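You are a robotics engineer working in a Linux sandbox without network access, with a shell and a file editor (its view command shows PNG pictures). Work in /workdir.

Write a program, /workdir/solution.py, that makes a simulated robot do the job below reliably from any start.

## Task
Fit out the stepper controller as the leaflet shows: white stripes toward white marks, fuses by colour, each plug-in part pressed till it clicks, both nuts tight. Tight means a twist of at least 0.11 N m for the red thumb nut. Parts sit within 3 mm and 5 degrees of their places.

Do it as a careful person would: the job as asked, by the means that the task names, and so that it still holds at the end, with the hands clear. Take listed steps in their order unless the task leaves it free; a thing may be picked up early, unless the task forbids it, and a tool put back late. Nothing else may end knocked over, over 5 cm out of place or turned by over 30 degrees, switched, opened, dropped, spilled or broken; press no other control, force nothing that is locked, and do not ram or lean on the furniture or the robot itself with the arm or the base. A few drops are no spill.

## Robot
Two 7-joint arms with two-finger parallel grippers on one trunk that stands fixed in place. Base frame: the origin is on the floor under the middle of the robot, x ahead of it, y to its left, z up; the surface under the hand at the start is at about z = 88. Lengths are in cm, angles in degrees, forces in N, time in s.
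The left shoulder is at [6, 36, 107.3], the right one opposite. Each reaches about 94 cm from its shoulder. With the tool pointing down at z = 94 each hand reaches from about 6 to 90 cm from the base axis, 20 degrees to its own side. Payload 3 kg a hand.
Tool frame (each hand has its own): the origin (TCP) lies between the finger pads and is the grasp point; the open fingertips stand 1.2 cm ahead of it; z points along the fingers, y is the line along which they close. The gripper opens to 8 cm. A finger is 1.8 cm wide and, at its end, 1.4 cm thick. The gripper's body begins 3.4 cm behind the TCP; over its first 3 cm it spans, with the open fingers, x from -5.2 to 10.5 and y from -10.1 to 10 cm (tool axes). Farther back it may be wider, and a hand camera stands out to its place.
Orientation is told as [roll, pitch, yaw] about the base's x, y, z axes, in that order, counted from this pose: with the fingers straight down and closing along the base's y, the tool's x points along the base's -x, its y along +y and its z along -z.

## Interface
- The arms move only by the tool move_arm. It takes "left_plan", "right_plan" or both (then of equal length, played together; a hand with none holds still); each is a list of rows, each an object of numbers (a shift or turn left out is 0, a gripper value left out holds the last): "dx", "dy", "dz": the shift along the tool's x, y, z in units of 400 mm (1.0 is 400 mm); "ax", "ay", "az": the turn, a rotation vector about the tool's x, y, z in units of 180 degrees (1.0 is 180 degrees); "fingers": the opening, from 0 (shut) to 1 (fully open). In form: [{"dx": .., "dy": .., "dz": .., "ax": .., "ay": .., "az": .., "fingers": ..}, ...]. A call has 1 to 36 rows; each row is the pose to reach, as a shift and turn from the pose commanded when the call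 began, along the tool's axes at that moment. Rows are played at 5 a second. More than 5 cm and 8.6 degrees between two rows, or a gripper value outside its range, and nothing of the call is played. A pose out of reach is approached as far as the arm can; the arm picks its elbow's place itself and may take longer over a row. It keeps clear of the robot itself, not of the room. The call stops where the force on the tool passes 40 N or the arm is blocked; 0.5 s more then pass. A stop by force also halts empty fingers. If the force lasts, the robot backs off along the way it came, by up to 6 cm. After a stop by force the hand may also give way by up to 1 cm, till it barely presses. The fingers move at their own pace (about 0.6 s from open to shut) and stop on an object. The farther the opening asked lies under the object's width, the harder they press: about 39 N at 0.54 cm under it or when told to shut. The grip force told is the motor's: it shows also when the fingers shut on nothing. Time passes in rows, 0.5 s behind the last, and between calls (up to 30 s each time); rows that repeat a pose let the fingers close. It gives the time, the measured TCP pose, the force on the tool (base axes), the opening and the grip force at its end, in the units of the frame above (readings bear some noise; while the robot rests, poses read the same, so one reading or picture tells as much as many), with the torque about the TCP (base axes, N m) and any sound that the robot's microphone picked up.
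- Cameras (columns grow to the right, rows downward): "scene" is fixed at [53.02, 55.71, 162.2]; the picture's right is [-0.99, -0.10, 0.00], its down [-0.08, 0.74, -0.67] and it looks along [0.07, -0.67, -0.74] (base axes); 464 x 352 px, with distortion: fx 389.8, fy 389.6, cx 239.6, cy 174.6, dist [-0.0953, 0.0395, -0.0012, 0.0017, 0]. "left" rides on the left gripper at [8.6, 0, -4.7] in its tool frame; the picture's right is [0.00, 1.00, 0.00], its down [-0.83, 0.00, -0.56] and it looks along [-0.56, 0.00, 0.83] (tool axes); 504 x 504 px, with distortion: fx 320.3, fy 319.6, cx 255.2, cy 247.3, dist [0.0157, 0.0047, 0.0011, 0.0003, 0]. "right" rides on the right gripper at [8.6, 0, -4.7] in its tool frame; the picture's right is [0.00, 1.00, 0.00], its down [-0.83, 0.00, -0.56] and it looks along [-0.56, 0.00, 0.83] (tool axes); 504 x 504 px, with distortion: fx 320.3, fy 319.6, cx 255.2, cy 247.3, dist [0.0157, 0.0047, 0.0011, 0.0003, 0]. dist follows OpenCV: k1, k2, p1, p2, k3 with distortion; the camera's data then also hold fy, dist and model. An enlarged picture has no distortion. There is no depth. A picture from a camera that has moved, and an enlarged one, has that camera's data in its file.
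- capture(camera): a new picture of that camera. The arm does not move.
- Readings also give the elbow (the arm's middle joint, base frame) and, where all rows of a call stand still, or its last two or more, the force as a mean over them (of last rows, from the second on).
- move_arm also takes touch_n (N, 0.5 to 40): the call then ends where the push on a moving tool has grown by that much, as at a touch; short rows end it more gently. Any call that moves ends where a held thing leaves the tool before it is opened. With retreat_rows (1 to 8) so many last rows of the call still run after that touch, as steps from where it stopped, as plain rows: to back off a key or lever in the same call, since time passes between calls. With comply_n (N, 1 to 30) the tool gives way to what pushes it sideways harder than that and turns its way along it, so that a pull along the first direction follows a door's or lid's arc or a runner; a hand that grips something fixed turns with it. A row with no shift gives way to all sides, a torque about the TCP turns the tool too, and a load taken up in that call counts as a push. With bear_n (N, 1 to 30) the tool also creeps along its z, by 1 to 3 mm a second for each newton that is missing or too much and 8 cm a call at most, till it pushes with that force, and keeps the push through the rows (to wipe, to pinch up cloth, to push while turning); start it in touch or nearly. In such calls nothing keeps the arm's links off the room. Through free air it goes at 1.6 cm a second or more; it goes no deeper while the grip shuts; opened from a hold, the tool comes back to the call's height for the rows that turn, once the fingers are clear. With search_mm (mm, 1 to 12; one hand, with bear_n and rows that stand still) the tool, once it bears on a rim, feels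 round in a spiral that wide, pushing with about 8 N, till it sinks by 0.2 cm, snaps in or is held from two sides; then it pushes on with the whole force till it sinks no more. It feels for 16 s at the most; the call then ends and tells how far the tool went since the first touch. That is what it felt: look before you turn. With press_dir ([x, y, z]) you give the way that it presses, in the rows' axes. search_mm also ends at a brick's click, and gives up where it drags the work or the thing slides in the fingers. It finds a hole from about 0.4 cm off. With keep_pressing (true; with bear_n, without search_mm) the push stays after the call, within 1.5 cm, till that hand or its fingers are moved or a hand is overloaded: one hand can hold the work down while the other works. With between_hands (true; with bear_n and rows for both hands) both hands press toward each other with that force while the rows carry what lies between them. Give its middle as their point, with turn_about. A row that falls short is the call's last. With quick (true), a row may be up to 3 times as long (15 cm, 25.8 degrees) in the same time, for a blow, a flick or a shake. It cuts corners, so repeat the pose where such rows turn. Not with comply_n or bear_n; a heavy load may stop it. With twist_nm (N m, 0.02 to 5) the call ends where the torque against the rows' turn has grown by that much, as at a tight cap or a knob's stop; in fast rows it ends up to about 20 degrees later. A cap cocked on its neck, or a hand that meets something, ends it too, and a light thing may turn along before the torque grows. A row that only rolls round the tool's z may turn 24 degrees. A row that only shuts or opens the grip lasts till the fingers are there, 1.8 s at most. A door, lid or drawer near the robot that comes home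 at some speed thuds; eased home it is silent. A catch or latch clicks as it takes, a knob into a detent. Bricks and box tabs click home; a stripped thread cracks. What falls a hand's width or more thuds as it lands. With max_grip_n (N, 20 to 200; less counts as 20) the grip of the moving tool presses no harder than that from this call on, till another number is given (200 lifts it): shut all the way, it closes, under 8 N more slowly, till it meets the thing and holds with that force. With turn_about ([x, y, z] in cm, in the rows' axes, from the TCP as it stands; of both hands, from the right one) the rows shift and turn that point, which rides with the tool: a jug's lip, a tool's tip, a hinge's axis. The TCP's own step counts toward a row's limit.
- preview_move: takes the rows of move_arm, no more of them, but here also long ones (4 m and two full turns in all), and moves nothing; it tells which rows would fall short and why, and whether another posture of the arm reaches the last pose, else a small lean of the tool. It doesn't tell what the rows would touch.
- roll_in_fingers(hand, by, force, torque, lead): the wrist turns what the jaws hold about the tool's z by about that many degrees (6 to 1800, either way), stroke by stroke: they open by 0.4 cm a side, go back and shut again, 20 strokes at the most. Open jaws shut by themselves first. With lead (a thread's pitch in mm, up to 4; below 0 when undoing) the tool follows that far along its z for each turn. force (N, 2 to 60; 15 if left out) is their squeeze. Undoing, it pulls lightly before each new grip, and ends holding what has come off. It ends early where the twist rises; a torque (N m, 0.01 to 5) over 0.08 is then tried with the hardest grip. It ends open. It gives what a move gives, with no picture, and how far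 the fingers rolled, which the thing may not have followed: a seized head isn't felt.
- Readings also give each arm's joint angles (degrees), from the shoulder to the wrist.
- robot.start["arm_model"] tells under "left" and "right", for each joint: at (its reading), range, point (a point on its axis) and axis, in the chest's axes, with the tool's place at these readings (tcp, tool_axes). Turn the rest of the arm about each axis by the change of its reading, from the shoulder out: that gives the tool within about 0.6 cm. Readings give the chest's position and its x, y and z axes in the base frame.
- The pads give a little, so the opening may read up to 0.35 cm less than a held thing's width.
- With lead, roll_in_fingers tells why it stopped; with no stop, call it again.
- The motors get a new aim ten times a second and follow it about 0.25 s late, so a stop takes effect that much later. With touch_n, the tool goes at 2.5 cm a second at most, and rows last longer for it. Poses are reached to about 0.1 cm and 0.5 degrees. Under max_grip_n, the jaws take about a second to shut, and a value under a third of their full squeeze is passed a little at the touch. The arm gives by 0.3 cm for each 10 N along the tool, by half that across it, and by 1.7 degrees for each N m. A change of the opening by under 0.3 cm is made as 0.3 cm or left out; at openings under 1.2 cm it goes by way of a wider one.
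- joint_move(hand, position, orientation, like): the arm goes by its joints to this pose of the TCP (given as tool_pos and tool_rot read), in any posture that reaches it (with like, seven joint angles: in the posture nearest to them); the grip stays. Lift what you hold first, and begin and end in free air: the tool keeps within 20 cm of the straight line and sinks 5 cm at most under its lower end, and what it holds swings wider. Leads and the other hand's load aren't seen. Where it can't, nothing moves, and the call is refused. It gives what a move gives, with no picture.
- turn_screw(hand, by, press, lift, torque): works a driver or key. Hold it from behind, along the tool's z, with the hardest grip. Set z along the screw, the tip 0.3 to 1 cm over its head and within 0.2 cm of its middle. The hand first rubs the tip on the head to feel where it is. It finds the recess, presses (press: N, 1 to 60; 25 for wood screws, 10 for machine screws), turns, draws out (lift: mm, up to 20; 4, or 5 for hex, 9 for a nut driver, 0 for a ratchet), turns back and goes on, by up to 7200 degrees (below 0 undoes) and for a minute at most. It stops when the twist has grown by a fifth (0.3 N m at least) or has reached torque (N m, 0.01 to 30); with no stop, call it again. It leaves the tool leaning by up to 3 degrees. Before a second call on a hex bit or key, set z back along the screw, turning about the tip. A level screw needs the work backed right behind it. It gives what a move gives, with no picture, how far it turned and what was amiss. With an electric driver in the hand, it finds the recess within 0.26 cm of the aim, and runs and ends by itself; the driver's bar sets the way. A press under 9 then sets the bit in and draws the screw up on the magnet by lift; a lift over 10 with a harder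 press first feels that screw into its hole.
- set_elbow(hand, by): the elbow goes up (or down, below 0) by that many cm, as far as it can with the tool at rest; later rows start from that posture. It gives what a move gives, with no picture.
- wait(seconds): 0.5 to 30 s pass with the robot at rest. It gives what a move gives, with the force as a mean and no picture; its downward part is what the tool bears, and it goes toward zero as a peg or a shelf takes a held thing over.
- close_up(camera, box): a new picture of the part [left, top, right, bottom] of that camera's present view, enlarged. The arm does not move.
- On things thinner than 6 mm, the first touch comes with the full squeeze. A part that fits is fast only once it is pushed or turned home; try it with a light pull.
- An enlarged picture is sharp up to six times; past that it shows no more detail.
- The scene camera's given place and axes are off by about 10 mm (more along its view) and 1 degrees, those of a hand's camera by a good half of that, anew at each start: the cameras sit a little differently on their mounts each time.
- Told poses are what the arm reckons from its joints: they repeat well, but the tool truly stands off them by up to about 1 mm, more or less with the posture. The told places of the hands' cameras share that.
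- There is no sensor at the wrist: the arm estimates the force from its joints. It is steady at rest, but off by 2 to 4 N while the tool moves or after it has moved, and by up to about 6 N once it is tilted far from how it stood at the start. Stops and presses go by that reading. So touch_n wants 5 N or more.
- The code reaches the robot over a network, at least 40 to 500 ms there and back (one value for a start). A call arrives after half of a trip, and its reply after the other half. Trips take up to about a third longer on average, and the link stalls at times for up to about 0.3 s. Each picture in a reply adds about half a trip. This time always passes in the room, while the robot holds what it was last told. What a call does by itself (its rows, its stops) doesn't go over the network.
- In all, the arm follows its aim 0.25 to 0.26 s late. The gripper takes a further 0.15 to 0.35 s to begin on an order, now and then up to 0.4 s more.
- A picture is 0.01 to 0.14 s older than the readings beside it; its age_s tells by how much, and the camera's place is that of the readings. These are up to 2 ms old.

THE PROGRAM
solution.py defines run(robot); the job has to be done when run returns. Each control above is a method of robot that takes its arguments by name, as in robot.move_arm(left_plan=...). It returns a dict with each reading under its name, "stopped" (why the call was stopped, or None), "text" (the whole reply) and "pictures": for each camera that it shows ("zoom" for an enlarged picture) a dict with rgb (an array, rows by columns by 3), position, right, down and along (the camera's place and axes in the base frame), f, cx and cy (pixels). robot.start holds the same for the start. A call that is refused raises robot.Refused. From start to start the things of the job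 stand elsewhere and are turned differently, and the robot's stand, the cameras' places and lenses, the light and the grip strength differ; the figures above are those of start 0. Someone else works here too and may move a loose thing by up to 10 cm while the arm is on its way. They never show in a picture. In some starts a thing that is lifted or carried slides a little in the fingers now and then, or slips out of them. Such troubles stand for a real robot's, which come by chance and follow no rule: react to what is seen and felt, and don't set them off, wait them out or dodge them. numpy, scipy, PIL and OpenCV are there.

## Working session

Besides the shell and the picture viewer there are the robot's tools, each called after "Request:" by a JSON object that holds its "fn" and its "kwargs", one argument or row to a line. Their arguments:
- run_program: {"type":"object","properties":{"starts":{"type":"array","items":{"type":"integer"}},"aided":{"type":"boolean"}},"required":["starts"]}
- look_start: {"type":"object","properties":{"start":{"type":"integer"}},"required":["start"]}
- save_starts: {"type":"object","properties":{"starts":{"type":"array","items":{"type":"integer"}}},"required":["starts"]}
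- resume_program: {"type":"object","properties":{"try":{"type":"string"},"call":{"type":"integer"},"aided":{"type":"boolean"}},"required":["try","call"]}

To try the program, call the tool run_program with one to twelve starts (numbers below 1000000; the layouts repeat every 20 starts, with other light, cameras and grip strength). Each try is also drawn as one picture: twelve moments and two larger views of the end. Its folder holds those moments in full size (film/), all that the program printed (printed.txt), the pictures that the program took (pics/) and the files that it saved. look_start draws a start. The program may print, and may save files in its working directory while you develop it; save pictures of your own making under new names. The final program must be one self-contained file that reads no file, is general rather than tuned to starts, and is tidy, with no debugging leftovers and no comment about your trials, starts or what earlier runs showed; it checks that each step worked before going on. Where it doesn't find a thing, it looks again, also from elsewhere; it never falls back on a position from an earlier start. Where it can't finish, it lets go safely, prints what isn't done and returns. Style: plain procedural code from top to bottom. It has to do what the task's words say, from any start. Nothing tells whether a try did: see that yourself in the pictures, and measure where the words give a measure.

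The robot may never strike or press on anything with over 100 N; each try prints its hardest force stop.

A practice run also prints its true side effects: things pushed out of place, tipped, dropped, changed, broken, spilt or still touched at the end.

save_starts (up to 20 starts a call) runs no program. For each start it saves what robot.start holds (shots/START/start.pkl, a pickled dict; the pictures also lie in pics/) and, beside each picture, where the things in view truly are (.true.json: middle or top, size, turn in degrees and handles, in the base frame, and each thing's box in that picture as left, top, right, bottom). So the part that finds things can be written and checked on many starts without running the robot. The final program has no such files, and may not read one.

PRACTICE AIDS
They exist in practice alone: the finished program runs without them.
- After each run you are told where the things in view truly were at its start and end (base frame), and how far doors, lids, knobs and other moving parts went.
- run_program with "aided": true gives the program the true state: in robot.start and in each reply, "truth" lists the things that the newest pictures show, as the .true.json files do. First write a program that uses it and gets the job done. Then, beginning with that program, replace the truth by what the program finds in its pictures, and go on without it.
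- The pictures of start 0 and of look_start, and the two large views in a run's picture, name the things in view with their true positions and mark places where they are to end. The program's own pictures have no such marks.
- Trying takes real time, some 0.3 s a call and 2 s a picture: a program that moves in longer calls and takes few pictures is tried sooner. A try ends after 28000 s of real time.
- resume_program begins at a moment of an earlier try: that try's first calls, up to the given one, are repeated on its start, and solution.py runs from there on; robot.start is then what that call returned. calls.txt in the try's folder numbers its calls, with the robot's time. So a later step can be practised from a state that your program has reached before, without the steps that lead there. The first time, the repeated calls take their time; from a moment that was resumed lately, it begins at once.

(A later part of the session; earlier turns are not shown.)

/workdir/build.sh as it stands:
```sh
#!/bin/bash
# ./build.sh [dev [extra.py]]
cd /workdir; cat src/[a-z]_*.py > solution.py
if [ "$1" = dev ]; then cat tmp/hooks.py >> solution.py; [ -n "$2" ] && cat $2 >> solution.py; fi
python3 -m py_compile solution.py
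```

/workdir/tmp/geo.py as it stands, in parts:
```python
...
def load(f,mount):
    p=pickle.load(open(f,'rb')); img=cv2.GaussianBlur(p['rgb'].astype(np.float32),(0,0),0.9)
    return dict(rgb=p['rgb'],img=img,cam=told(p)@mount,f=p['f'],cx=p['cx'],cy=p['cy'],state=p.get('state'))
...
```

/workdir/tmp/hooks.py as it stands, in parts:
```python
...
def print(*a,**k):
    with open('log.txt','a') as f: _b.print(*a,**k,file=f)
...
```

```bash
cd /workdir; cat src/z_job.py; cat tmp/xb4.py
```

```text
# ---------------------------------------------------------------- the job

def begin(robot):
    state.clear()
    state.update(robot=robot, reply=robot.start, drift=np.eye(4), done=0, loose=[], stands=[], empty=[], missed=[])
    for hand in SIDE:
        state[hand] = {"aim": reading(hand), "offset": np.eye(4), "lens": told_mount(hand), "mount": np.eye(4),
                       "gains": np.ones(3), "held": None}


def prepare():
    state["right"]["tray"] = find_board()
    calibrate("right")
    state["left"]["tray"] = tray_of("right")
    calibrate("left")
    survey()
    state["stands"] = [(kind, pose) for kind, pose in state["loose"] if PARTS[kind].stand and tilt_of(pose) < 20]


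def work():
    for kind, seat in STEPS[state["done"]:]:
        if not fit_part(kind, flat(*seat)):
            raise Failed("the nut did not come tight")
        state["done"] += 1


def run(robot):
    begin(robot)
    try:
        prepare()
        work()
    except Failed as trouble:
        print("Stopped:", trouble)
        print("Not done:", ", ".join(kind for kind, _ in STEPS[state["done"]:]))
    for hand in SIDE:
        if holding(hand):
            move(hand, [raised(aim(hand), -15)], touch_n=7)
            let_go(hand)
        park(hand)

import pickle
H='left'
def truth():
    r=state['robot'].close_up(camera=H,box=[200,330,310,440])
    return [(t['centre'][2],*t['foot_top_z']) for t in r['truth'] if t['name']=='fan bridge'][0]
_bear=bear
LOG=[]; G=[None]
def bear(hand,force,path,*a,**k):
    _bear(hand,force,path,*a,**k)
    if force==6: LOG.append(f' sweep-> {height_over(H,G[0]):.2f} F{state["reply"][H+"_contact_force"][:2]}')
def run(robot):
    state.update(pickle.load(open('/workdir/runs/038_start85/v096.pkl','rb'))['state'],robot=robot,reply=robot.start)
    state[H]['aim']=measured(H)
    robot.start['pictures']=pickle.load(open('/workdir/tmp/whole85.pkl','rb'))
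    G[0]=goal=raised(measured(H),-0.13)
    print('first',truth()); sweep_down(H,goal); print(*LOG,truth())
    rng=np.random.default_rng(4)
    seat=flat(0,0.3,3.0)
    for k in range(20):
        back_off(H); LOG.clear()
        off=[*rng.uniform(-.17,.17,2),0,rng.uniform(-.4,.4)]
        G[0]=goal=line_up(H,'bridge',seat)@flat(*off)
        lower(H, goal, PARTS['bridge'].entry + 0.3)
        ok=settle(H,goal,0.3)
        s=f'{k} {np.round(off,2)} ok={ok} h={height_over(H,goal):.2f} {truth()}'
        if ok: sweep_down(H,goal)
        print(s,*LOG,truth(),np.round(unfold(state['drift'])[[0,1,5]],2))
```

```bash
cd /workdir; python3 - <<'E'
import pickle
s=pickle.load(open('shots/85/start.pkl','rb'))
pickle.dump({h:{k:s['pictures'][h][k] for k in('f','cx','cy')} for h in('left','right')},open('tmp/whole85.pkl','wb'))
print(pickle.load(open('tmp/whole85.pkl','rb')))
E
sed -n 395,406p runs/038_start85/calls.txt | cut -c1-200; ls runs/038_start85/v09*.pkl; tail -30 solution.py | head -5; ./build.sh dev tmp/xb4.py; wc -l solution.py; cat tmp/hooks.py
```

```text
{'left': {'f': 320.3, 'cx': 255.2, 'cy': 247.3}, 'right': {'f': 320.3, 'cx': 255.2, 'cy': 247.3}}
395 1138.1 s close_up
396 1170.5 s move_arm
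397 1170.5 s close_up
398 1172.6 s move_arm
399 1173.9 s move_arm
400 1175.1 s move_arm
401 1178.4 s move_arm
402 1185.8 s move_arm
403 1188.8 s move_arm
404 1190.2 s move_arm
405 1195.0 s move_arm
406 1196.4 s joint_move
runs/038_start85/v090.pkl
runs/038_start85/v091.pkl
runs/038_start85/v092.pkl
runs/038_start85/v093.pkl
runs/038_start85/v094.pkl
runs/038_start85/v095.pkl
runs/038_start85/v096.pkl
runs/038_start85/v097.pkl
runs/038_start85/v098.pkl
runs/038_start85/v099.pkl
            let_go(hand)
        park(hand)

import pickle
H='left'
1659 solution.py


import pickle as _pk, time as _tm, os as _os
np.set_printoptions(precision=2,suppress=True,linewidth=200)
import builtins as _b
def print(*a,**k):
    with open('log.txt','a') as f: _b.print(*a,**k,file=f)
_T0=_tm.time(); _N=[0]; _C=[0]
def _wrap(name,post=None,pre=None):
    f=globals()[name]
    def g(*a,**k):
        if pre: pre(*a,**k)
        r=f(*a,**k)
        if post: post(r,*a,**k)
        return r
    globals()[name]=g
def _st(): return {k:x for k,x in state.items() if k not in('robot','reply')}
_CAP=13000
class _Over(BaseException): pass
_run=run
def run(robot):
    try: _run(robot)
    except _Over: print('Not done: TIME CAP')
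def _look_post(v,hand,*a,**k):
    if _tm.time()-_T0>_CAP: raise _Over()
    _N[0]+=1; _C[0]+=1; v['id']=_N[0]
    cv2.imwrite(f'v{_N[0]:03d}.png',v['rgb'][:,:,::-1].clip(0,255).astype(np.uint8))
    _pk.dump(dict(view={k:v[k] for k in('told','camera','f','centre','size','tool')},hand=hand,width=opening(hand),state=_st()),open(f'v{_N[0]:03d}.pkl','wb'))
    print(f'[v{_N[0]:03d}]',end=' ')
_wrap('look',_look_post)
_G=[]
def _lu(r,*a): _G[:]=[r]
_wrap('line_up',_lu)
def _call_post(r,control,**k):
    _C[0]+=1
    h=k.get('hand') or ('left' if 'left_plan' in k else 'right')
    extra=[l[:150] for l in r['text'].split('\n') if not l.startswith(('left','right','chest','clock','stops so far','stopped in'))]
    if control!='move_arm' or (_os.path.exists('/workdir/tmp/VERBOSE') and _C[0]<75 and _G) or extra or r['stopped'] or state.get('verbose') or 'bear_n' in k:
        p=carry(inv(tray_of(h)),measured(h)[:3,3]) if 'tray' in state[h] else r[h+'_tool_pos']
        print('   ',f'c{_C[0]}',control[:4],h[0],' '.join(f'{a}={b}' for a,b in k.items() if 'plan' not in a and a not in('hand','press_dir')),p,(f'h={height_over(h,_G[0]):.2f}' if _G else ''),'F',r[h+'_contact_force'],'Tz',r[h+'_ft_torque'][2],'w',r[h+'_gripper_width'],'|',str(r['stopped'] or '').split(';')[0][:130],*extra)
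_wrap('call',_call_post)
def _u(p): u=unfold(p); return f'({u[0]:.2f},{u[1]:.2f},{u[2]:.2f}|{u[3]:.1f},{u[4]:.1f},{u[5]:.1f})'+(f't{tilt_of(p):.0f}' if tilt_of(p)>15 else '')
_wrap('match',lambda r,v,h,kind,seed:print(f'm {kind} {r[0]:.2f}',_u(r[1])) if r[0]>.15 else None)
_wrap('calibrate',lambda r,h:print('  CAL',h,_u(state[h]['mount']),_u(tray_of(h)),f't={_tm.time()-_T0:.0f}'))
_wrap('choose',lambda r,kind,*a:print('  plan',r.hand,'hold',_u(r.hold.tool@DOWN),'g',r.hold.grade,f'w{r.hold.width:.2f}','from',_u(r.start),f'L{lean_of(r.start@r.hold.tool):.0f}','to',_u(r.end),f'L{lean_of(r.end@r.hold.tool):.0f}'))
_H={}
def _held_post(r,v,h,kind):
    t=v['tool']; lv=flat(*t[:3,3],yaw_of(t)); e=t@_H['h']; p=t@state[h]['held']; d=unfold(inv(lv)@p@inv(e)@lv)
    print('held',f'{merit(screened(v),SHAPES[kind],p):.2f}',_u(nudge(d)),'SLID' if abs(d[2])>.06 or abs(d[4])>1 else '',end=' ')
_wrap('see_held',_held_post,lambda v,h,kind:_H.update(h=state[h]['held']))
def _board_post(r,v,h,kind,seat):
    print(f'board {r[0]:.2f}',_u(inv(tray_of(h))@r[1]),'j3',state['reply'][h+'_joint angles'][2])
_wrap('match_board',lambda r,v,g,*a:print(f'SEEK {r[0]:.2f}',_u(inv(tray_of('left'))@r[1]),'was',_u(state['drift']),f't={_tm.time()-_T0:.0f}') if len(g)>100 else None)
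_wrap('see_board',_board_post)
def _mf_post(r,vs,h,kind,place):
    c=carry(r[1],centre_of(kind))
    print(f'INSPECT {kind} {r[0]:.2f} at',place,'c',c,_u(r[1]),f't={_tm.time()-_T0:.0f}')
_wrap('match_freely',_mf_post)
def _fp(kind,seat):
    print(f'== {kind} {seat[:2,3]} call {_C[0]} t={_tm.time()-_T0:.0f}'); _pk.dump(_st(),open(f'c{_C[0]}.pkl','wb'))
_wrap('fit_part',None,_fp)

_mv=move
def move(hand,*a,**k):
    r=_mv(hand,*a,**k)
    if not r and not state['reply']['stopped'] and 'bear_n' not in k:
        print('SHORT',hand,unfold(inv(a[0][-1])@measured(hand)),state['reply'][hand+'_joint angles'])
    if 'left the tool' in str(state['reply']['stopped']):
        print('SLIP'); look(hand,carry(aim(hand)@MOUNT,[0,0,20]),30); robot_=state['robot']; robot_.capture(camera='scene'); _C[0]+=1
    return r

if _os.path.exists('/workdir/tmp/NOROLL'):
    def tighten(hand,goal): return True
```

Request:
{"fn": "resume_program", "kwargs": {
  "try": "038_start85",
  "call": 401,
  "aided": true
}}

```text
start 85: the program ran to its end; ended at 1650 s after 218 calls; force stops 2, the hardest at 40 N; side effects: controller bridge is still touched; picture: runs/040_start85/film.png
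truly, at the start (base frame, cm): controller base middle [66.5, 2.0, 94.6], turned -90.0 degrees; white pillar middle [71.6, 24.6, 91.9], turned -90.0 degrees; white pillar middle [71.2, -20.6, 91.9], turned -90.0 degrees; fan bridge middle [77.5, 2.0, 91.9], turned -90.0 degrees; purple motor driver middle [61.8, 15.5, 91.4], turned -90.0 degrees; green terminal block middle [66.4, 15.4, 91.4], turned -90.0 degrees; purple motor driver middle [61.9, 20.1, 91.4], turned 0.0 degrees; green terminal block middle [66.5, 20.0, 91.4], turned -90.0 degrees; purple motor driver middle [61.9, 24.7, 91.4], turned -90.0 degrees; green terminal block middle [66.5, 24.6, 91.4], turned 0.0 degrees; purple motor driver middle [62.0, 29.3, 91.4], turned 180.0 degrees; green terminal block middle [66.6, 29.2, 91.4], turned -90.0 degrees; red fuse middle [61.6, -15.9, 91.4], turned -90.0 degrees; blue fuse middle [61.6, -20.5, 91.4], turned -90.0 degrees; yellow fuse middle [61.6, -11.3, 91.4], turned -90.0 degrees; orange relay middle [66.2, -11.4, 91.5], turned -90.0 degrees
truly, at the end (base frame, cm): controller base middle [66.4, 1.9, 94.6], turned -91.0 degrees; white pillar middle [66.9, 9.9, 95.7], turned -92.0 degrees; white pillar middle [66.5, -6.1, 95.7], turned -92.0 degrees; fan bridge middle [66.7, 2.0, 97.9], turned 89.0 degrees; purple motor driver middle [66.5, -3.2, 95.3], turned -92.0 degrees; green terminal block middle [70.6, -3.3, 95.3], turned -92.0 degrees; purple motor driver middle [66.6, 0.2, 95.3], turned -91.0 degrees; green terminal block middle [70.7, 0.1, 95.3], turned -92.0 degrees; purple motor driver middle [66.7, 3.6, 95.3], turned -92.0 degrees; green terminal block middle [70.8, 3.5, 95.3], turned -92.0 degrees; purple motor driver middle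 [66.8, 7.0, 95.3], turned -92.0 degrees; green terminal block middle [70.9, 6.9, 95.3], turned -92.0 degrees; red fuse middle [62.6, 9.4, 95.3], turned -91.0 degrees; blue fuse middle [62.6, 6.4, 95.3], turned -91.0 degrees; yellow fuse middle [62.5, 3.4, 95.3], turned -91.0 degrees; orange relay middle [62.4, 0.2, 95.4], turned -91.0 degrees
```

```bash
cd /workdir; cat runs/040_start85/printed.txt | cut -c1-250 | head; grep -v '^ *c[0-9]' runs/040_start85/log.txt | cut -c1-330
```

```text
first (98.0, 97.3, 98.7)
 sweep-> 0.02 F[-1.9, 5.1] (97.9, 97.2, 98.6)
[v001] held 0.51 (0.01,0.03,-0.33|0.1,0.1,-0.4) SLID board 0.43 (-0.03,0.02,-0.03|-0.2,-0.1,0.2) j3 9.9
0 [0.15 0.   0.   0.38] ok=True h=0.16 (98.0, 97.3, 98.7)  sweep-> 0.01 F[-0.3, 2.6] (97.9, 97.2, 98.6) [-0.03  0.02  0.17]
[v002] held 0.51 (0.01,-0.01,0.02|0.1,0.1,0.1)  board 0.46 (-0.02,0.01,0.01|-0.2,-0.1,-0.0) j3 9.4
1 [-0.14  0.04  0.   -0.1 ] ok=True h=0.12 (98.0, 97.3, 98.7)  sweep-> -0.00 F[-2.1, 1.9] (97.9, 97.2, 98.6) [-0.02  0.01 -0.03]
[v003] held 0.54 (-0.01,0.01,0.02|0.1,0.1,0.2)  board 0.44 (-0.01,0.05,0.00|-0.2,-0.1,0.3) j3 9.5
2 [ 0.1  -0.11  0.    0.3 ] ok=True h=0.12 (98.0, 97.4, 98.7)  sweep-> 0.03 F[-0.2, 0.6] (97.9, 97.2, 98.6) [-0.01  0.05  0.28]
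[v004] held 0.55 (-0.01,-0.02,0.01|-0.0,0.1,0.2)  board 0.45 (-0.00,0.04,-0.02|-0.3,-0.1,0.2) j3 9.2
3 [ 0.01  0.14  0.   -0.02] ok=True h=0.14 (98.0, 97.4, 98.7)  sweep-> 0.02 F[-1.6, -1.5] (97.9, 97.2, 98.6) [-0.    0.04  0.18]
[v005] held 0.57 (-0.00,0.00,0.00|0.0,0.1,-0.1)  board 0.47 (-0.01,0.01,-0.01|-0.2,-0.2,0.1) j3 9.1
4 [-0.02  0.1   0.    0.39] ok=True h=0.13 (98.0, 97.4, 98.7)  sweep-> -0.00 F[-3.6, -0.2] (97.9, 97.2, 98.6) [-0.01  0.01  0.06]
[v006] held 0.56 (-0.00,0.00,0.00|0.0,0.1,0.2)  board 0.46 (-0.00,0.02,0.01|-0.2,-0.1,0.0) j3 9.2
5 [-0.04  0.16  0.    0.34] ok=True h=0.15 (98.0, 97.4, 98.7)  sweep-> 0.04 F[-0.7, 2.1] (97.9, 97.2, 98.6) [-0.    0.02  0.02]
[v007] held 0.55 (-0.00,-0.01,-0.00|-0.0,0.1,0.0)  board 0.46 (-0.02,0.01,-0.02|-0.2,-0.1,0.0) j3 8.9
6 [-0.11  0.04  0.    0.16] ok=True h=0.07 (97.9, 97.2, 98.6)  sweep-> 0.04 F[-1.6, 0.5] (97.9, 97.2, 98.6) [-0.02  0.01  0.03]
[v008] held 0.48 (-0.01,0.07,-0.01|0.2,0.0,-1.1)  board 0.47 (-0.01,0.02,0.01|-0.2,-0.0,0.0) j3 8.8
7 [ 0.15  0.06  0.   -0.29] ok=True h=0.10 (97.9, 97.2, 98.6)  sweep-> 0.09 F[-4.4, 3.3]  sweep-> 0.08 F[-1.8, -1.2]  sweep-> 0.08 F[-1.7, 1.0]  sweep-> 0.08 F[-1.5, 2.2] (97.9, 97.2, 98.5) [-0.01  0.02  0.02]
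[v009] held 0.20 (-0.01,0.20,-0.02|0.1,-0.0,-0.6)  board 0.45 (0.04,0.05,0.00|-0.1,-0.1,-0.0) j3 8.6
8 [-0. -0.  0.  0.] ok=True h=0.12 (98.0, 97.4, 98.7)  sweep-> -0.03 F[-1.4, 2.6] (97.9, 97.2, 98.5) [ 0.04  0.05 -0.02]
[v010] held 0.56 (0.01,-0.27,0.02|-0.2,0.0,1.6)  board 0.49 (0.08,0.09,-0.02|-0.2,-0.1,0.1) j3 8.4
9 [ 0.16 -0.05  0.   -0.22] ok=True h=0.14 (98.0, 97.4, 98.7)  sweep-> 0.02 F[0.8, 1.3] (97.9, 97.2, 98.6) [0.08 0.09 0.14]
[v011] held 0.57 (-0.01,0.01,0.01|-0.0,0.0,-0.1)  board 0.49 (0.09,0.07,0.00|-0.2,-0.1,0.0) j3 8.4
10 [0.01 0.05 0.   0.35] ok=True h=0.06 (98.0, 97.2, 98.7)  sweep-> 0.02 F[0.0, 2.0] (97.9, 97.2, 98.6) [0.09 0.07 0.02]
[v012] held 0.55 (-0.01,-0.02,-0.26|-0.1,-0.0,0.3) SLID board 0.42 (0.09,0.06,-0.01|-0.2,-0.1,0.0) j3 8.3
11 [ 0.03 -0.08  0.    0.34] ok=True h=0.03 (98.0, 97.2, 98.7)  sweep-> -0.04 F[-0.5, 0.7] (97.9, 97.2, 98.5) [0.09 0.06 0.  ]
[v013] held 0.57 (0.00,0.02,0.04|0.1,0.0,-0.2)  board 0.47 (0.10,0.04,-0.02|-0.2,-0.1,-0.1) j3 8.3
12 [-0.    0.06  0.   -0.02] ok=True h=0.03 (98.0, 97.2, 98.7)  sweep-> -0.02 F[-0.8, 1.3] (97.9, 97.2, 98.6) [ 0.1   0.04 -0.08]
[v014] held 0.58 (-0.01,0.00,0.03|0.1,0.1,-0.1)  board 0.47 (0.08,0.05,-0.00|-0.2,-0.1,-0.1) j3 8.2
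13 [-0.1   0.07  0.    0.22] ok=True h=-0.13 (97.9, 97.2, 98.6)  sweep-> -0.14 F[-1.3, 1.2] (97.9, 97.2, 98.6) [ 0.08  0.05 -0.14]
[v015] held 0.18 (0.01,0.04,-0.01|0.1,0.0,-0.3)  board 0.49 (0.10,0.06,-0.00|-0.2,-0.1,-0.1) j3 8.4
14 [-0.11 -0.01  0.   -0.11] ok=True h=-0.08 (98.0, 97.3, 98.7)  sweep-> -0.21 F[-1.4, 1.2] (97.9, 97.2, 98.6) [ 0.1   0.06 -0.12]
[v016] held 0.55 (-0.02,-0.05,0.21|-0.0,0.1,0.2) SLID board 0.45 (0.12,0.06,0.00|-0.2,-0.1,-0.1) j3 8.1
15 [-0.11 -0.09  0.    0.37] ok=True h=0.10 (97.9, 97.2, 98.6)  sweep-> 0.09 F[0.6, 0.7]  sweep-> 0.08 F[-0.9, 1.5]  sweep-> 0.08 F[-0.5, 0.9]  sweep-> 0.08 F[-0.7, 0.9] (97.9, 97.2, 98.6) [ 0.12  0.06 -0.13]
[v017] held 0.24 (-0.00,0.24,-0.03|0.1,-0.0,-1.0)  board 0.46 (0.11,0.05,-0.01|-0.2,-0.1,-0.3) j3 8.0
16 [ 0.13 -0.04  0.    0.19] ok=True h=-0.00 (97.9, 97.2, 98.6)  sweep-> -0.00 F[-0.2, 0.7] (97.9, 97.2, 98.6) [ 0.11  0.05 -0.31]
[v018] held 0.54 (0.02,-0.25,0.03|-0.2,0.0,1.2)  board 0.48 (0.14,0.05,0.03|-0.1,-0.2,-0.3) j3 7.9
17 [-0.16  0.14  0.    0.03] ok=False h=0.35 (98.0, 97.3, 98.8) (98.0, 97.3, 98.8) [ 0.14  0.05 -0.26]
[v019] held 0.48 (-0.03,0.02,-0.19|0.1,-0.1,-0.1) SLID board 0.45 (0.06,-0.09,0.00|-0.2,-0.1,-1.0) j3 7.9
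18 [ 0.11 -0.08  0.   -0.1 ] ok=True h=0.11 (98.0, 97.3, 98.7)  sweep-> 0.09 F[-2.6, 3.2]  sweep-> -0.09 F[0.3, 0.8] (97.9, 97.2, 98.6) [ 0.06 -0.09 -0.97]
[v020] held 0.56 (0.02,-0.01,0.06|0.1,-0.0,0.1)  board 0.46 (0.08,-0.08,-0.01|-0.2,-0.1,-1.0) j3 8.1
19 [-0.05  0.16  0.   -0.06] ok=True h=0.11 (98.0, 97.4, 98.7)  sweep-> -0.04 F[-0.6, -1.0] (97.9, 97.2, 98.6) [ 0.08 -0.08 -1.  ]
```

```bash
cd /workdir; cp -r src tmp/src_v6; ./build.sh; python3 tmp/unused.py; awk 'length>120' solution.py | wc -l; wc -l solution.py; cat src/a_model.py
```

```text
unused ['run']
0
1558 solution.py
"""Fits out the stepper controller in the order of its leaflet.

Lengths are in cm and poses are 4 x 4 matrices. The board's frame has its origin in the middle of the
circuit board's top, x along the rows of sockets and y from the fuses to the terminal blocks. A part's
frame has its origin under its foot, with the white stripe toward -y.
"""
from collections import namedtuple
from contextlib import suppress
from functools import lru_cache
from itertools import islice, product

import cv2
import numpy as np
from numpy.linalg import inv, norm
from scipy.ndimage import maximum_filter
from scipy.optimize import least_squares
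from scipy.signal import argrelmin
from scipy.spatial.transform import Rotation

# A box, or with depth 0 a cylinder; with no height it is a print.
Solid = namedtuple("Solid", "x y width depth bottom top colour", defaults=[None])

COLUMNS = (5.1, 1.7, -1.7, -5.1)
FUSES = {"red": -7.4, "blue": -4.4, "yellow": -1.4}
STUDS = [Solid(x, 0.3, 0.49, 0, 0, 4.5) for x in (-8, 8)]
SOCKETS = ([Solid(x, 4.4, 2.08, 1.18, 0, 0.7, "green") for x in COLUMNS]
           + [Solid(x, 0.3, 1.58, 2.08, 0, 0.7) for x in COLUMNS]
           + [Solid(x, -3.9, 1.93, 0.72, 0, 0.7, shade) for shade, x in FUSES.items()]
           + [Solid(x, -3.9, 1.58, 1.98, 0, 0.7) for x in (1.8, 5.0)]
           + [Solid(-8, 3.9, 1.68, 3.08, 0, 0.7)]
           + [Solid(8.1, -3.9, 1.29, 1.29, 0, 0.68), Solid(8.1, -3.9, 0.6, 0, 0.68, 1.75)])
MARKS = ([Solid(x, 3.55, 1.82, 0.32, 0, 0, "white") for x in COLUMNS]
         + [Solid(x, -1.05, 1.42, 0.37, 0, 0, "white") for x in COLUMNS]
         + [Solid(-8, 2.05, 1.52, 0.37, 0, 0, "white")])
BOARD = MARKS + SOCKETS + STUDS + [Solid(8.2, y, 0.8, 0, 0, 0.6) for y in (3.5, 4.9)]
TRAY_X, TRAY_Y, TRAY_Z, TABLE_Z = 28.7, (-6.45, 13.0), -3.75, -6.15
HOLDER = [Solid(0, 0, 1.93, 0.72, 0, 0.63)]
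HOUSING = [Solid(0, 0, 19.6, 12.4, TRAY_Z, 0)]
TRAY = [Solid(0, sum(TRAY_Y) / 2, 2 * TRAY_X, TRAY_Y[1] - TRAY_Y[0], TABLE_Z, TRAY_Z)]
TABLE = [Solid(0, 27.5, 160, 80, TABLE_Z - 4, TABLE_Z)]

# Each colour's hue in degrees, and the least saturation that counts.
HUES = {"red": (1, 0.2), "orange": (20, 0.2), "yellow": (50, 0.2), "green": (131, 0.14), "board": (213, 0.2),
        "blue": (225, 0.2), "purple": (267, 0.11)}

SHAPES = {
    "terminal block": [Solid(0, 0, 1.6, 0.7, 0, 0.58), Solid(0, 0, 2.03, 1.18, 0.58, 1.87, "green"),
                       Solid(0, -0.45, 1.92, 0.25, 1.89, 1.89, "white")]
                      + [Solid(x, 0.07, 0.345, 0, 1.89, 1.89) for x in (-0.75, -0.25, 0.25, 0.75)],
    "driver": [Solid(0, 0, 1.1, 1.6, 0, 0.58), Solid(0, 0, 1.53, 2.09, 0.58, 0.75, "purple"),
               Solid(0, 0.15, 1.29, 1.4, 0.75, 0.94), Solid(0, -0.87, 1.4, 0.3, 0.75, 0.9, "white")]
              + [Solid(x * 0.29, 0.15, 0.125, 1.4, 0.94, 1.96) for x in range(-2, 3)],
    "module": [Solid(0, 0, 1.2, 2.6, 0, 0.58), Solid(0, 0, 1.8, 3.19, 0.58, 0.74, "dark"),
               Solid(0, 0.25, 1.44, 1.98, 0.74, 1.53), Solid(0, -1.31, 1.5, 0.4, 0.74, 1.03, "white")],
    "knob": [Solid(0, 0, 1.8, 0, 0, 1.5, "dark"), Solid(0, 0, 1.59, 0, 1.5, 1.6), Solid(0, 0, 1.31, 0, 1.6, 1.6)],
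    "relay": [Solid(0, 0, 1.1, 1.5, 0, 0.59), Solid(0, 0, 1.51, 1.93, 0.59, 2.11, "orange")],
    "pillar": [Solid(0, 0, 1.4, 0, 0, 3.0, "pale"), Solid(0, 0, 0.65, 0, 3.0, 3.0)],
    "nut": [Solid(0, 0, 1.2, 0, 0, 0.3), Solid(0, 0, 1.6, 0, 0.3, 1.2, "red"), Solid(0, 0, 0.64, 0, 1.2, 1.2)],
    "bridge": [Solid(0, 0, 18, 3.41, 0, 0.3)]
              + [Solid(x, 0, 2.99, 2.99, 0.3, 1.28, "dark") for x in (-3.4, 3.4)]
              + [Solid(x, 0, 2.78, 0, 1.28, 1.28) for x in (-3.4, 3.4)]
              + [Solid(x, 0, 0.58, 0, 0.3, 0.3) for x in (-8, 8)],
    **{shade + " fuse": [Solid(0, 0, 1.81, 0.5, 0.56, 1.8, shade)]
                        + [Solid(x, 0, 0.5, 0.07, 0, 0.56) for x in (-0.46, 0.46)] for shade in FUSES},
}

# period: the turn after which a part looks the same, 0 if it is round.
# stand: its foot's height in its stand on the tray.
# entry: how far above its seat it first meets the board's counterpart.
# hold: where the fingertips go (x, y, z).
# widths: what the jaws span along its y and its x.
Part = namedtuple("Part", "period stand entry hold widths")
PARTS = {
    "terminal block": Part(360, 0, 0.65, (0, 0, 1.0), (1.15, 2.07)),
    "driver": Part(360, 0, 0.65, (0, 0.15, 1.1), (1.4, 1.3)),
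    "relay": Part(180, 0, 0.65, (0, 0, 1.1), (1.95, 1.55)),
    "nut": Part(0, 0, 1.3, (0, 0, 0.4), (1.6, 1.6)),
    **{shade + " fuse": Part(180, 0.07, 0.65, (0, 0, 0.9), (0.5, 1.89)) for shade in FUSES},
    "knob": Part(0, 0, 1.2, (0, 0, 0.6), (1.8, 1.8)),
    "module": Part(360, 0, 0.65, (0, 0.25, 1.14), (1.96, 1.46)),
    "pillar": Part(0, 0, 4.6, (0, 0, 1.8), (1.4, 1.4)),
    "bridge": Part(180, 0.8, 1.6, (3.4, 0, 0.55), (3.0, 3.0)),
}
ON_STUDS = ("pillar", "bridge", "nut")
NUT_PITCH, NUT_TRAVEL, NUT_TWIST = 0.08, 0.45, 0.16

# The leaflet's steps: each part with its seat (x, y, z) on the board.
STEPS = ([("terminal block", (x, 4.4, 0.1)) for x in COLUMNS]
         + [("knob", (8.1, -3.9, 0.72)), ("module", (-8, 3.9, 0.1))]
         + [("driver", (x, 0.3, 0.1)) for x in COLUMNS]
         + [(shade + " fuse", (x, -3.9, 0.1)) for shade, x in FUSES.items()]
         + [("relay", (x, -3.9, 0.1)) for x in (1.8, 5.0)]
         + [("pillar", (x, 0.3, 0)) for x in (8, -8)]
         + [("bridge", (0, 0.3, 3.0))]
         + [("nut", (x, 0.3, 3.3)) for x in (-8, 8)])

# The places from which the tray is looked over, and the middles of the pictures that are taken around each.
STATIONS = np.array([(0, 3.3), (19.3, 3.3), (-19.3, 3.3)])
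NEAR_TILES = np.array([(x, y) for x in (-4.8, 4.8) for y in (-4.8, 4.8)])
WIDE_TILES = np.array([(x, y) for x in (-9.6, 0, 9.6) for y in (-9.6, 0, 9.6)])
LANES = (-3.9, 4.4)

SHOULDERS = {"left": np.array([6.0, 36.0, 107.3]), "right": np.array([6.0, -36.0, 107.3])}
SIDE = {"left": 1, "right": -1}
POSTURE = [-16, -45, 0, 145, 0, 80, -62]
DOWN = np.diag([-1.0, 1.0, -1.0, 1.0])
MOUNT = np.array([[0, -0.8268, -0.5625, 8.56], [1, 0, 0, 0], [0, -0.5625, 0.8268, -4.7], [0, 0, 0, 1]])
TIP = 1.2
ARM_REACH = 70.9
STEEP = 32
STILL = [(0, 0)]

state = {}


class Failed(Exception):
    """A step did not work out."""


# ---------------------------------------------------------------- poses

def flat(x=0.0, y=0.0, z=0.0, yaw=0.0):
    """A shift with a turn about z, in degrees."""
    return nudge([x, y, z, 0, 0, yaw])


def nudge(vector):
    """The pose of a shift and a rotation vector in degrees."""
    pose = np.eye(4)
    pose[:3, :3] = cv2.Rodrigues(np.radians(vector[3:6], dtype=float))[0]
    pose[:3, 3] = vector[:3]
    return pose


TWEAKS = np.array([nudge(change) for change in np.eye(6) * 0.1])


def unfold(pose):
    """The shift and the rotation vector of a pose."""
    return np.r_[pose[:3, 3], Rotation.from_matrix(pose[:3, :3]).as_rotvec(degrees=True)]


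def carry(pose, points):
    return np.asarray(points, float) @ pose[:3, :3].T + pose[:3, 3]


def raised(pose, height):
    return flat(z=height) @ pose


def yaw_of(pose):
    return np.degrees(np.arctan2(-pose[0, 1], pose[1, 1]))


def wrapped(angle, period=360):
    return (angle + period / 2) % period - period / 2


def tilt_of(pose):
    return np.degrees(np.arccos(np.clip(pose[2, 2], -1, 1)))


def lean_of(tool):
    return 180 - tilt_of(tool)


def apart(first, second):
    return norm(first[:2, 3] - second[:2, 3])


def turn_between(first, second):
    return norm(unfold(inv(first) @ second)[3:])


# ---------------------------------------------------------------- shapes

def skin(solids):
    """Points all over these solids."""
    points = []
    for x, y, width, depth, bottom, top, _ in solids:
        size = np.array([width, depth or width, top - bottom])
        lines = [np.linspace(-0.5, 0.5, 2 * int(side / 1.1) + 3) for side in size]
        grid = np.stack(np.meshgrid(*lines), -1).reshape(-1, 3)
        grid = grid[(abs(grid) == 0.5).any(1)]
        if not depth:
            grid[:, :2] /= np.maximum(2 * norm(grid[:, :2], axis=1, keepdims=True), 1)
        points.append(grid * size + [x, y, (top + bottom) / 2])
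    return np.unique(np.vstack(points), axis=0)


SKINS = {kind: skin(solids) for kind, solids in SHAPES.items()}
STUD_POINTS = skin(STUDS)


@lru_cache(None)
def extents(solids):
    """For a tuple of solids: their middles and half sizes, each indexed [axis, solid], and which are round."""
    x, y, width, depth, bottom, top = np.reshape([solid[:6] for solid in solids], (-1, 6)).T
    sizes = np.array([width, np.where(depth, depth, width), top - bottom])
    return np.array([x, y, (top + bottom) / 2]), sizes / 2, depth == 0


def outside(points, solids):
    """How far the points lie beside each solid and above or below it, each indexed [solid, point]."""
    middles, halves, is_round = extents(tuple(solids))
    local = abs(points.T[:, None] - middles[..., None])
    over = local - halves[..., None]
    radial = np.hypot(local[0], local[1]) - halves[0, :, None]
    return np.where(is_round[:, None], radial, np.maximum(over[0], over[1])), over[2]


@lru_cache(None)
def bounds(solids):
    """The middle and the half size of the box around a tuple of solids, as columns."""
    middles, halves, _ = extents(solids)
    low, high = (middles - halves).min(1, keepdims=True), (middles + halves).max(1, keepdims=True)
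    return (low + high) / 2, (high - low) / 2


def is_clear(points, things, room):
    """Whether the points keep more than this room from all the things, which are (pose, solids)."""
    points = np.ascontiguousarray(points.T)
    for pose, solids in things:
        middle, half = bounds(tuple(solids))
        local = pose[:3, :3].T @ (points - pose[:3, 3:])
        near = (abs(local - middle) <= half + room).all(0)
        if near.any() and np.maximum(*outside(local[:, near].T, solids)).min() <= room:
            return False
    return True


@lru_cache(None)
def centre_of(kind):
    """A part's centre of mass, roughly."""
    solids = SHAPES[kind]
    return np.average([(s.x, s.y, (s.top + s.bottom) / 2) for s in solids], 0,
                      [s.width * (s.depth or s.width) * (s.top - s.bottom) for s in solids])


@lru_cache(None)
def rests(kind):
    """The poses in which a part stays put on the plane z = 0, with its centre over the origin; upright first."""
    found = [flat(z=PARTS[kind].stand)]
    if kind == "bridge":
        return found + [flat(), flat(z=2.05)]
    for turn in range(0, PARTS[kind].period or 1, 90):
        last = 170 if turn or kind == "pillar" else 183
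        poses = [nudge([0, 0, 0, 0, tilt, 0]) @ flat(yaw=turn) @ flat(*-centre_of(kind)) for tilt in range(50, last)]
        heights = np.array([-carry(pose, SKINS[kind])[:, 2].min() for pose in poses])
        found += [raised(poses[k], heights[k]) for k in argrelmin(heights, order=5)[0]]
    return found


def ends_of(kind, pose):
    """A pose, and for a pillar also the one with its ends swapped."""
    return [pose, pose @ nudge([0, 0, SHAPES[kind][0].top, 0, 180, 0])] if kind == "pillar" else [pose]


def likes(kind, pose):
    """The poses in which a part looks as it does in this one; a round part that lies has its y level in the first."""
    if not PARTS[kind].period and 20 < tilt_of(pose) < 160:
        pose = pose @ flat(yaw=np.degrees(np.arctan2(pose[2, 1], pose[2, 0])))
    return [end @ flat(yaw=turn) for end in ends_of(kind, pose) for turn in range(0, 360, PARTS[kind].period or 30)]


def nearest_like(kind, pose, model):
    """Of the poses in which a part looks as it does in this one, that which is turned most like the model."""
    pose = min(ends_of(kind, pose), key=lambda end: tilt_of(inv(end) @ model))
    change, period = inv(pose) @ model, PARTS[kind].period
    spin = np.degrees(np.arctan2(change[1, 0] - change[0, 1], change[0, 0] + change[1, 1]))
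    return pose @ flat(yaw=period * round(spin / period) if period else spin)
```

```bash
cd /workdir; cat src/b_vision.py
```

```text
# ---------------------------------------------------------------- matching shapes to pictures

def told_camera(picture):
    u, _, vt = np.linalg.svd(np.stack([picture["right"], picture["down"], picture["along"]], 1))
    pose = np.eye(4)
    pose[:3, :3], pose[:3, 3] = u @ vt, picture["position"]
    return pose


def make_view(picture, hand):
    rgb = (np.asarray(picture["rgb"]) * state[hand]["gains"]).astype(np.float32)
    told = told_camera(picture)
    return {"told": told, "camera": told @ state[hand]["mount"], "f": picture["f"], "rgb": rgb,
            "centre": np.array([picture["cx"], picture["cy"]]), "size": np.array(rgb.shape[1::-1]),
            "tones": cv2.GaussianBlur(np.log(rgb + 40) * 100, (0, 0), 1.0), "maps": {}, "blockers": []}


def screened(view, *things):
    """The view with the fingers and these things, each (pose, solids), standing in the way."""
    return {**view, "blockers": [view["fingers"], *things]}


def project(view, points):
    seen = carry(inv(view["camera"]), points)
    return seen[..., :2] / np.maximum(seen[..., 2:], 0.5) * view["f"] + view["centre"]


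def in_picture(view, pixels):
    return ((pixels > 3) & (pixels < view["size"] - 4)).all(-1)


def pixels_per_cm(view, pose):
    return view["f"] / max(carry(inv(view["camera"]), pose[:3, 3])[2], 5)


def sample(image, pixels):
    pixels = pixels.astype(np.float32)
    return cv2.remap(image, pixels[..., 0], pixels[..., 1], cv2.INTER_LINEAR)


def hidden(points, eye, solids):
    """Which points lie behind or inside the solids, as seen from the eye."""
    middles, halves, is_round = (values[..., None] for values in extents(tuple(solids)))
    start, halves = points.T[:, None] - middles, halves - 0.015
    ray = (eye - points).T[:, None] + 1e-9
    middle, half = -start / ray, halves / abs(ray)
    enter, leave = (middle - half).max(0), (middle + half).min(0)
    a, b = ray[0] ** 2 + ray[1] ** 2, start[0] * ray[0] + start[1] * ray[1]
    root = np.sqrt(np.maximum(b * b - a * (start[0] ** 2 + start[1] ** 2 - halves[0] ** 2), 0))
    enter = np.where(is_round, np.maximum(enter, (-b - root) / a), enter)
    leave = np.where(is_round, np.minimum(leave, (-b + root) / a), leave)
    return (np.maximum(enter, 0) < np.minimum(leave, 1)).any(0)


def visible(view, solids, pose, points):
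    eye = view["camera"][:3, 3]
    world = carry(pose, points)
    keep = in_picture(view, project(view, world))
    for place, others in [(pose, solids), *view["blockers"]]:
        back = inv(place)
        keep[keep] = ~hidden(carry(back, world[keep]), carry(back, eye), others)
    return keep


def along_line(start, end, step):
    """Rows of a point on a line and the line's direction."""
    way = np.subtract(end, start)
    count = max(2, round(norm(way) / step))
    return np.c_[start + np.arange(1, count)[:, None] / count * way, np.tile(way / norm(way), (count - 1, 1))]


@lru_cache(None)
def edges_of(solids, step):
    """Rows of a point and a direction, along the boxes' edges and round the cylinders' ends."""
    rows = []
    for x, y, width, depth, bottom, top, _ in solids:
        if depth:
            corners = np.array([[-1, -1], [1, -1], [1, 1], [-1, 1]]) * [width / 2, depth / 2] + [x, y]
            rows += [along_line((*corners[k - 1], z), (*corners[k], z), step) for z in {bottom, top} for k in range(4)]
            rows += [along_line((*corner, bottom), (*corner, top), step) for corner in corners if top > bottom]
        else:
            angle = np.linspace(0, 2 * np.pi, int(np.pi * width / step) + 3, endpoint=False)
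            cos, sin, none = np.cos(angle), np.sin(angle), 0 * angle
            rows += [np.c_[x + cos * width / 2, y + sin * width / 2, none + z, -sin, cos, none] for z in {bottom, top}]
    return np.vstack(rows)


def outline(view, solids, pose, step):
    """Points along the edges of a shape that are in sight, and the edges' directions, in its frame."""
    eye = carry(inv(pose), view["camera"][:3, 3])
    rows = [edges_of(tuple(solids), step)]
    for x, y, width, depth, bottom, top, _ in solids:
        if top > bottom and not depth:
            spread = np.arccos(min(1, width / 2 / np.hypot(eye[0] - x, eye[1] - y)))
            angle = np.arctan2(eye[1] - y, eye[0] - x) + np.array([spread, -spread])
            sides = np.c_[np.cos(angle), np.sin(angle)] * width / 2 + [x, y]
            rows += [along_line((*side, bottom), (*side, top), step) for side in sides]
    rows = np.vstack(rows)
    rows = rows[visible(view, solids, pose, rows[:, :3])]
    return rows[:, :3], rows[:, 3:]


def paintwork(view, solids, pose):
    """For each colour of a shape, evenly spread points of that colour that are in sight, in its frame."""
    eye = carry(inv(pose), view["camera"][:3, 3])
    chance = np.random.default_rng(0)
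    spots = {}
    for x, y, width, depth, bottom, top, colour in solids:
        if colour is None:
            continue
        middle, size = np.array([x, y, (top + bottom) / 2]), np.array([width, depth or width, top - bottom])
        sight = (eye - middle) / norm(eye - middle)
        areas = np.roll(size, 1) * np.roll(size, 2) * abs(sight)
        faces = np.repeat([0, 1, 2], np.round(areas * min(100, 240 / areas.sum())).astype(int))
        points = chance.uniform(-0.5, 0.5, (len(faces), 3)) * np.maximum(size - 0.08, 0)
        points[np.arange(len(faces)), faces] = np.copysign(size / 2, sight)[faces]
        if not depth:
            points[:, :2] /= np.maximum(norm(points[:, :2], axis=1, keepdims=True) / (width / 2), 1)
        spots.setdefault(colour, []).append(points + middle)
    spots = {colour: np.vstack(points) for colour, points in spots.items()}
    return {colour: points[visible(view, solids, pose, points)] for colour, points in spots.items()}


def colour_map(view, colour):
    """How well each pixel suits a colour, from 0 to 1."""
    if colour not in view["maps"]:
        hue, richness, light = cv2.split(cv2.cvtColor(cv2.GaussianBlur(view["rgb"], (0, 0), 0.8), cv2.COLOR_RGB2HSV))
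        if colour in HUES:
            middle, least = HUES[colour]
            suits = np.exp(-0.5 * (wrapped(hue - middle) / 14) ** 2) * np.clip(richness / least - 1, 0, 1)
        else:
            small = cv2.resize(light, (63, 63), interpolation=cv2.INTER_AREA).astype(np.uint8)
            ratio = light / (cv2.resize(cv2.medianBlur(small, 31), light.shape[::-1]) + 1.0)
            low, high = {"dark": (0.75, 0.5), "white": (1.0, 1.3), "pale": (0.55, 0.95)}[colour]
            suits = np.clip((ratio - low) / (high - low), 0, 1)
            suits = suits * np.clip(3 - richness * (4.5 if colour == "dark" else 9), 0, 1)
        view["maps"][colour] = suits.astype(np.float32)
    return view["maps"][colour]


def edge_map(view, blur):
    """The picture's edges as vectors of twice their angle, spread over so many pixels."""
    blur = max(1.0, round(blur * 2) / 2)
    if blur not in view["maps"]:
        gx, gy = (cv2.Sobel(view["tones"], cv2.CV_32F, *order) / 8 for order in ((1, 0), (0, 1)))
        doubled = np.dstack([(gx * gx - gy * gy).mean(2), 2 * (gx * gy).mean(2)])
        power = norm(doubled, axis=2) + 1e-6
        floor = max(0.7, 3 * np.sqrt(np.median(power)))
        ridge = cv2.Canny((gx * 50).astype(np.int16), (gy * 50).astype(np.int16), 35 * floor, 60 * floor,
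                          L2gradient=True) > 0
        field = doubled * (ridge / (power + floor ** 2))[..., None]
        field = cv2.GaussianBlur(field.astype(np.float32), (0, 0), blur) * blur * 2.5
        view["maps"][blur] = field / np.maximum(norm(field, axis=2, keepdims=True), 1)
    return view["maps"][blur]


def edge_normals(view, pose, points, ways):
    pixels = project(view, carry(pose, points))
    along = project(view, carry(pose, points + 0.01 * ways)) - pixels
    return pixels, along[:, ::-1] * [-1, 1] / (norm(along, axis=1, keepdims=True) + 1e-9)


def moved(pose, anchor, change):
    """The pose after a shift and turn that are told in the anchor's frame."""
    return anchor @ nudge(change) @ inv(anchor) @ pose


def scores(view, solids, pose, anchor, changes, blur):
    """How well the shape's edges and its colours suit the picture after each of these small changes."""
    step = max(0.07, blur * 2) * (2 if len(solids) > 12 else 1)
    points, ways = outline(view, solids, pose, step)
    if len(points) < 10:
        return np.zeros((2, len(changes)))
    cells = np.round(project(view, carry(pose, points)) / (0.7 * step * pixels_per_cm(view, pose)))
    distinct = np.unique(cells @ [1, 1j], return_index=True)[1]
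    points, ways = points[distinct], ways[distinct]
    tweaked = anchor @ TWEAKS @ inv(anchor) @ pose

    def shifted(spots):
        pixels = project(view, carry(pose, spots))
        slopes = np.stack([project(view, carry(tweak, spots)) - pixels for tweak in tweaked]) * 10
        return pixels.astype(np.float32) + np.tensordot(changes.astype(np.float32), slopes.astype(np.float32), 1)

    nx, ny = edge_normals(view, pose, points, ways)[1].T
    found = sample(edge_map(view, blur * pixels_per_cm(view, pose)), shifted(points))
    edges = (found[..., 0] @ (nx * nx - ny * ny) + found[..., 1] @ (2 * nx * ny)) / len(points)
    colours, weights = [np.zeros(len(changes))], [1e-6]
    for colour, spots in paintwork(view, solids, pose).items():
        if len(spots):
            colours.append(sample(colour_map(view, colour), shifted(spots[::1 + len(spots) // 60])).mean(1))
            weights.append(min(len(spots), 40))
    return np.array([edges, np.average(colours, 0, weights)])


def merit(view, solids, pose):
    """How well a shape at this pose suits the picture, up to 1."""
    edges, colours = scores(view, solids, pose, pose, np.zeros((1, 6)), 0.035)[:, 0]
    return max(edges, 0) * (0.3 + 0.7 * colours)


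def evidence(views, solids, pose):
    """The mean merit over these pictures, in which a shape counts for less where much of it is hidden."""
    shares = [len(outline(view, solids, pose, 0.15)[0])
              / (len(outline({**view, "blockers": []}, solids, pose, 0.15)[0]) + 1) for view in views]
    return np.dot(shares, [merit(view, solids, pose) for view in views]) / max(sum(shares), 0.6 * len(views))


def nearest_edges(view, pose, points, ways, reach):
    """For each point the best edge within so many pixels: its place, the way across it, and a weight."""
    pixels, normals = edge_normals(view, pose, points, ways)
    steps = np.arange(-reach - 1.5, reach + 1.6, 0.5)
    line = pixels[:, None] + steps[:, None] * normals[:, None]
    tones = sample(view["tones"], line)
    slope = norm(tones[:, 2:] - tones[:, :-2], axis=2)
    before, middle, after, steps = slope[:, :-2], slope[:, 1:-1], slope[:, 2:], steps[2:-2]
    peaks = np.where((middle >= after) & (middle > before) & in_picture(view, line[:, 2:-2]), middle, 0)
    best = (np.arange(len(points)), (np.sqrt(peaks) * np.exp(-1.4 * (steps / reach) ** 2)).argmax(1))
    offset = steps[best[1]] + np.clip(0.25 * (before - after)[best]
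                                      / np.minimum((before - 2 * middle + after)[best], -1e-6), -0.5, 0.5)
    return pixels + offset[:, None] * normals, normals, np.clip((peaks[best] - 1.5) / 5, 0, 1)


def fit(view, solids, pose, doubt, anchor=None, expected=None):
    """Moves a pose, by a millimetre or so, till the shape's edges lie on the picture's.

    doubt tells how far it may be from the expected pose along and about each axis of the anchor.
    """
    scale = pixels_per_cm(view, pose)
    anchor = flat(*pose[:3, 3]) if anchor is None else anchor
    expected = pose if expected is None else expected
    doubt = np.maximum(doubt, 1e-3)
    change = unfold(inv(anchor) @ pose @ inv(expected) @ anchor)
    for reach in (0.08, 0.06, 0.04, 0.04):
        points, ways = outline(view, solids, pose, 0.15 if len(solids) > 12 else 0.08)
        if len(points) < 10:
            break
        reach = max(2.0, reach * scale)
        targets, normals, weights = nearest_edges(view, pose, points, ways, reach)
        weights = weights / (0.012 * scale) * np.sqrt((2 * len(solids) + 20) / len(points))

        def misses(vector):
            across = ((project(view, carry(moved(expected, anchor, vector), points)) - targets) * normals).sum(1)
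            soft = reach / 3 * np.sign(across) * np.sqrt(np.log1p((3 * across / reach) ** 2))
            return np.r_[soft * weights, vector / doubt]

        change = least_squares(misses, change, x_scale=doubt, max_nfev=10).x
        pose = moved(expected, anchor, change)
    return pose


def best_change(views, solids, pose, anchor, changes, blur):
    """Tries a pose with each of the changes, and gives (score, pose) for that which suits the pictures best."""
    score = sum([1, 0.5] @ scores(view, solids, pose, anchor, changes, blur) for view in views)
    return score.max(), moved(pose, anchor, changes[score.argmax()])


def climb(views, solids, pose, spread, anchor=None):
    """Tries ever smaller random changes of a pose and keeps those that suit the pictures best."""
    chance = np.random.default_rng(1)
    for blur, share in ((0.08, 1.0), (0.06, 0.6), (0.04, 0.35), (0.03, 0.15)):
        changes = np.r_[np.zeros((1, 6)), chance.normal(size=(1200, 6)) * spread * share]
        pose = best_change(views, solids, pose, flat(*pose[:3, 3]) if anchor is None else anchor, changes, blur)[1]
    return pose


def shifts(span, step, rises=(0,)):
    """Changes that cover a level square, at each of these heights."""
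    line = np.arange(-span, span + step / 2, step)
    return np.array([(x, y, z, 0, 0, 0) for x in line for y in line for z in rises])


def slide(views, solids, guesses, span, step, rises=(0,)):
    """Slides each guess around and gives (score, pose) where they suit best, best first."""
    changes = shifts(span, step, rises)
    return best_first(best_change(views, solids, guess, flat(*guess[:3, 3]), changes, 0.8 * step) for guess in guesses)


def refine(view, solids, pose, spread):
    return fit(view, solids, climb([view], solids, pose, spread), 2 * np.array(spread))


def best_first(found):
    return sorted(found, key=lambda item: -item[0])
```

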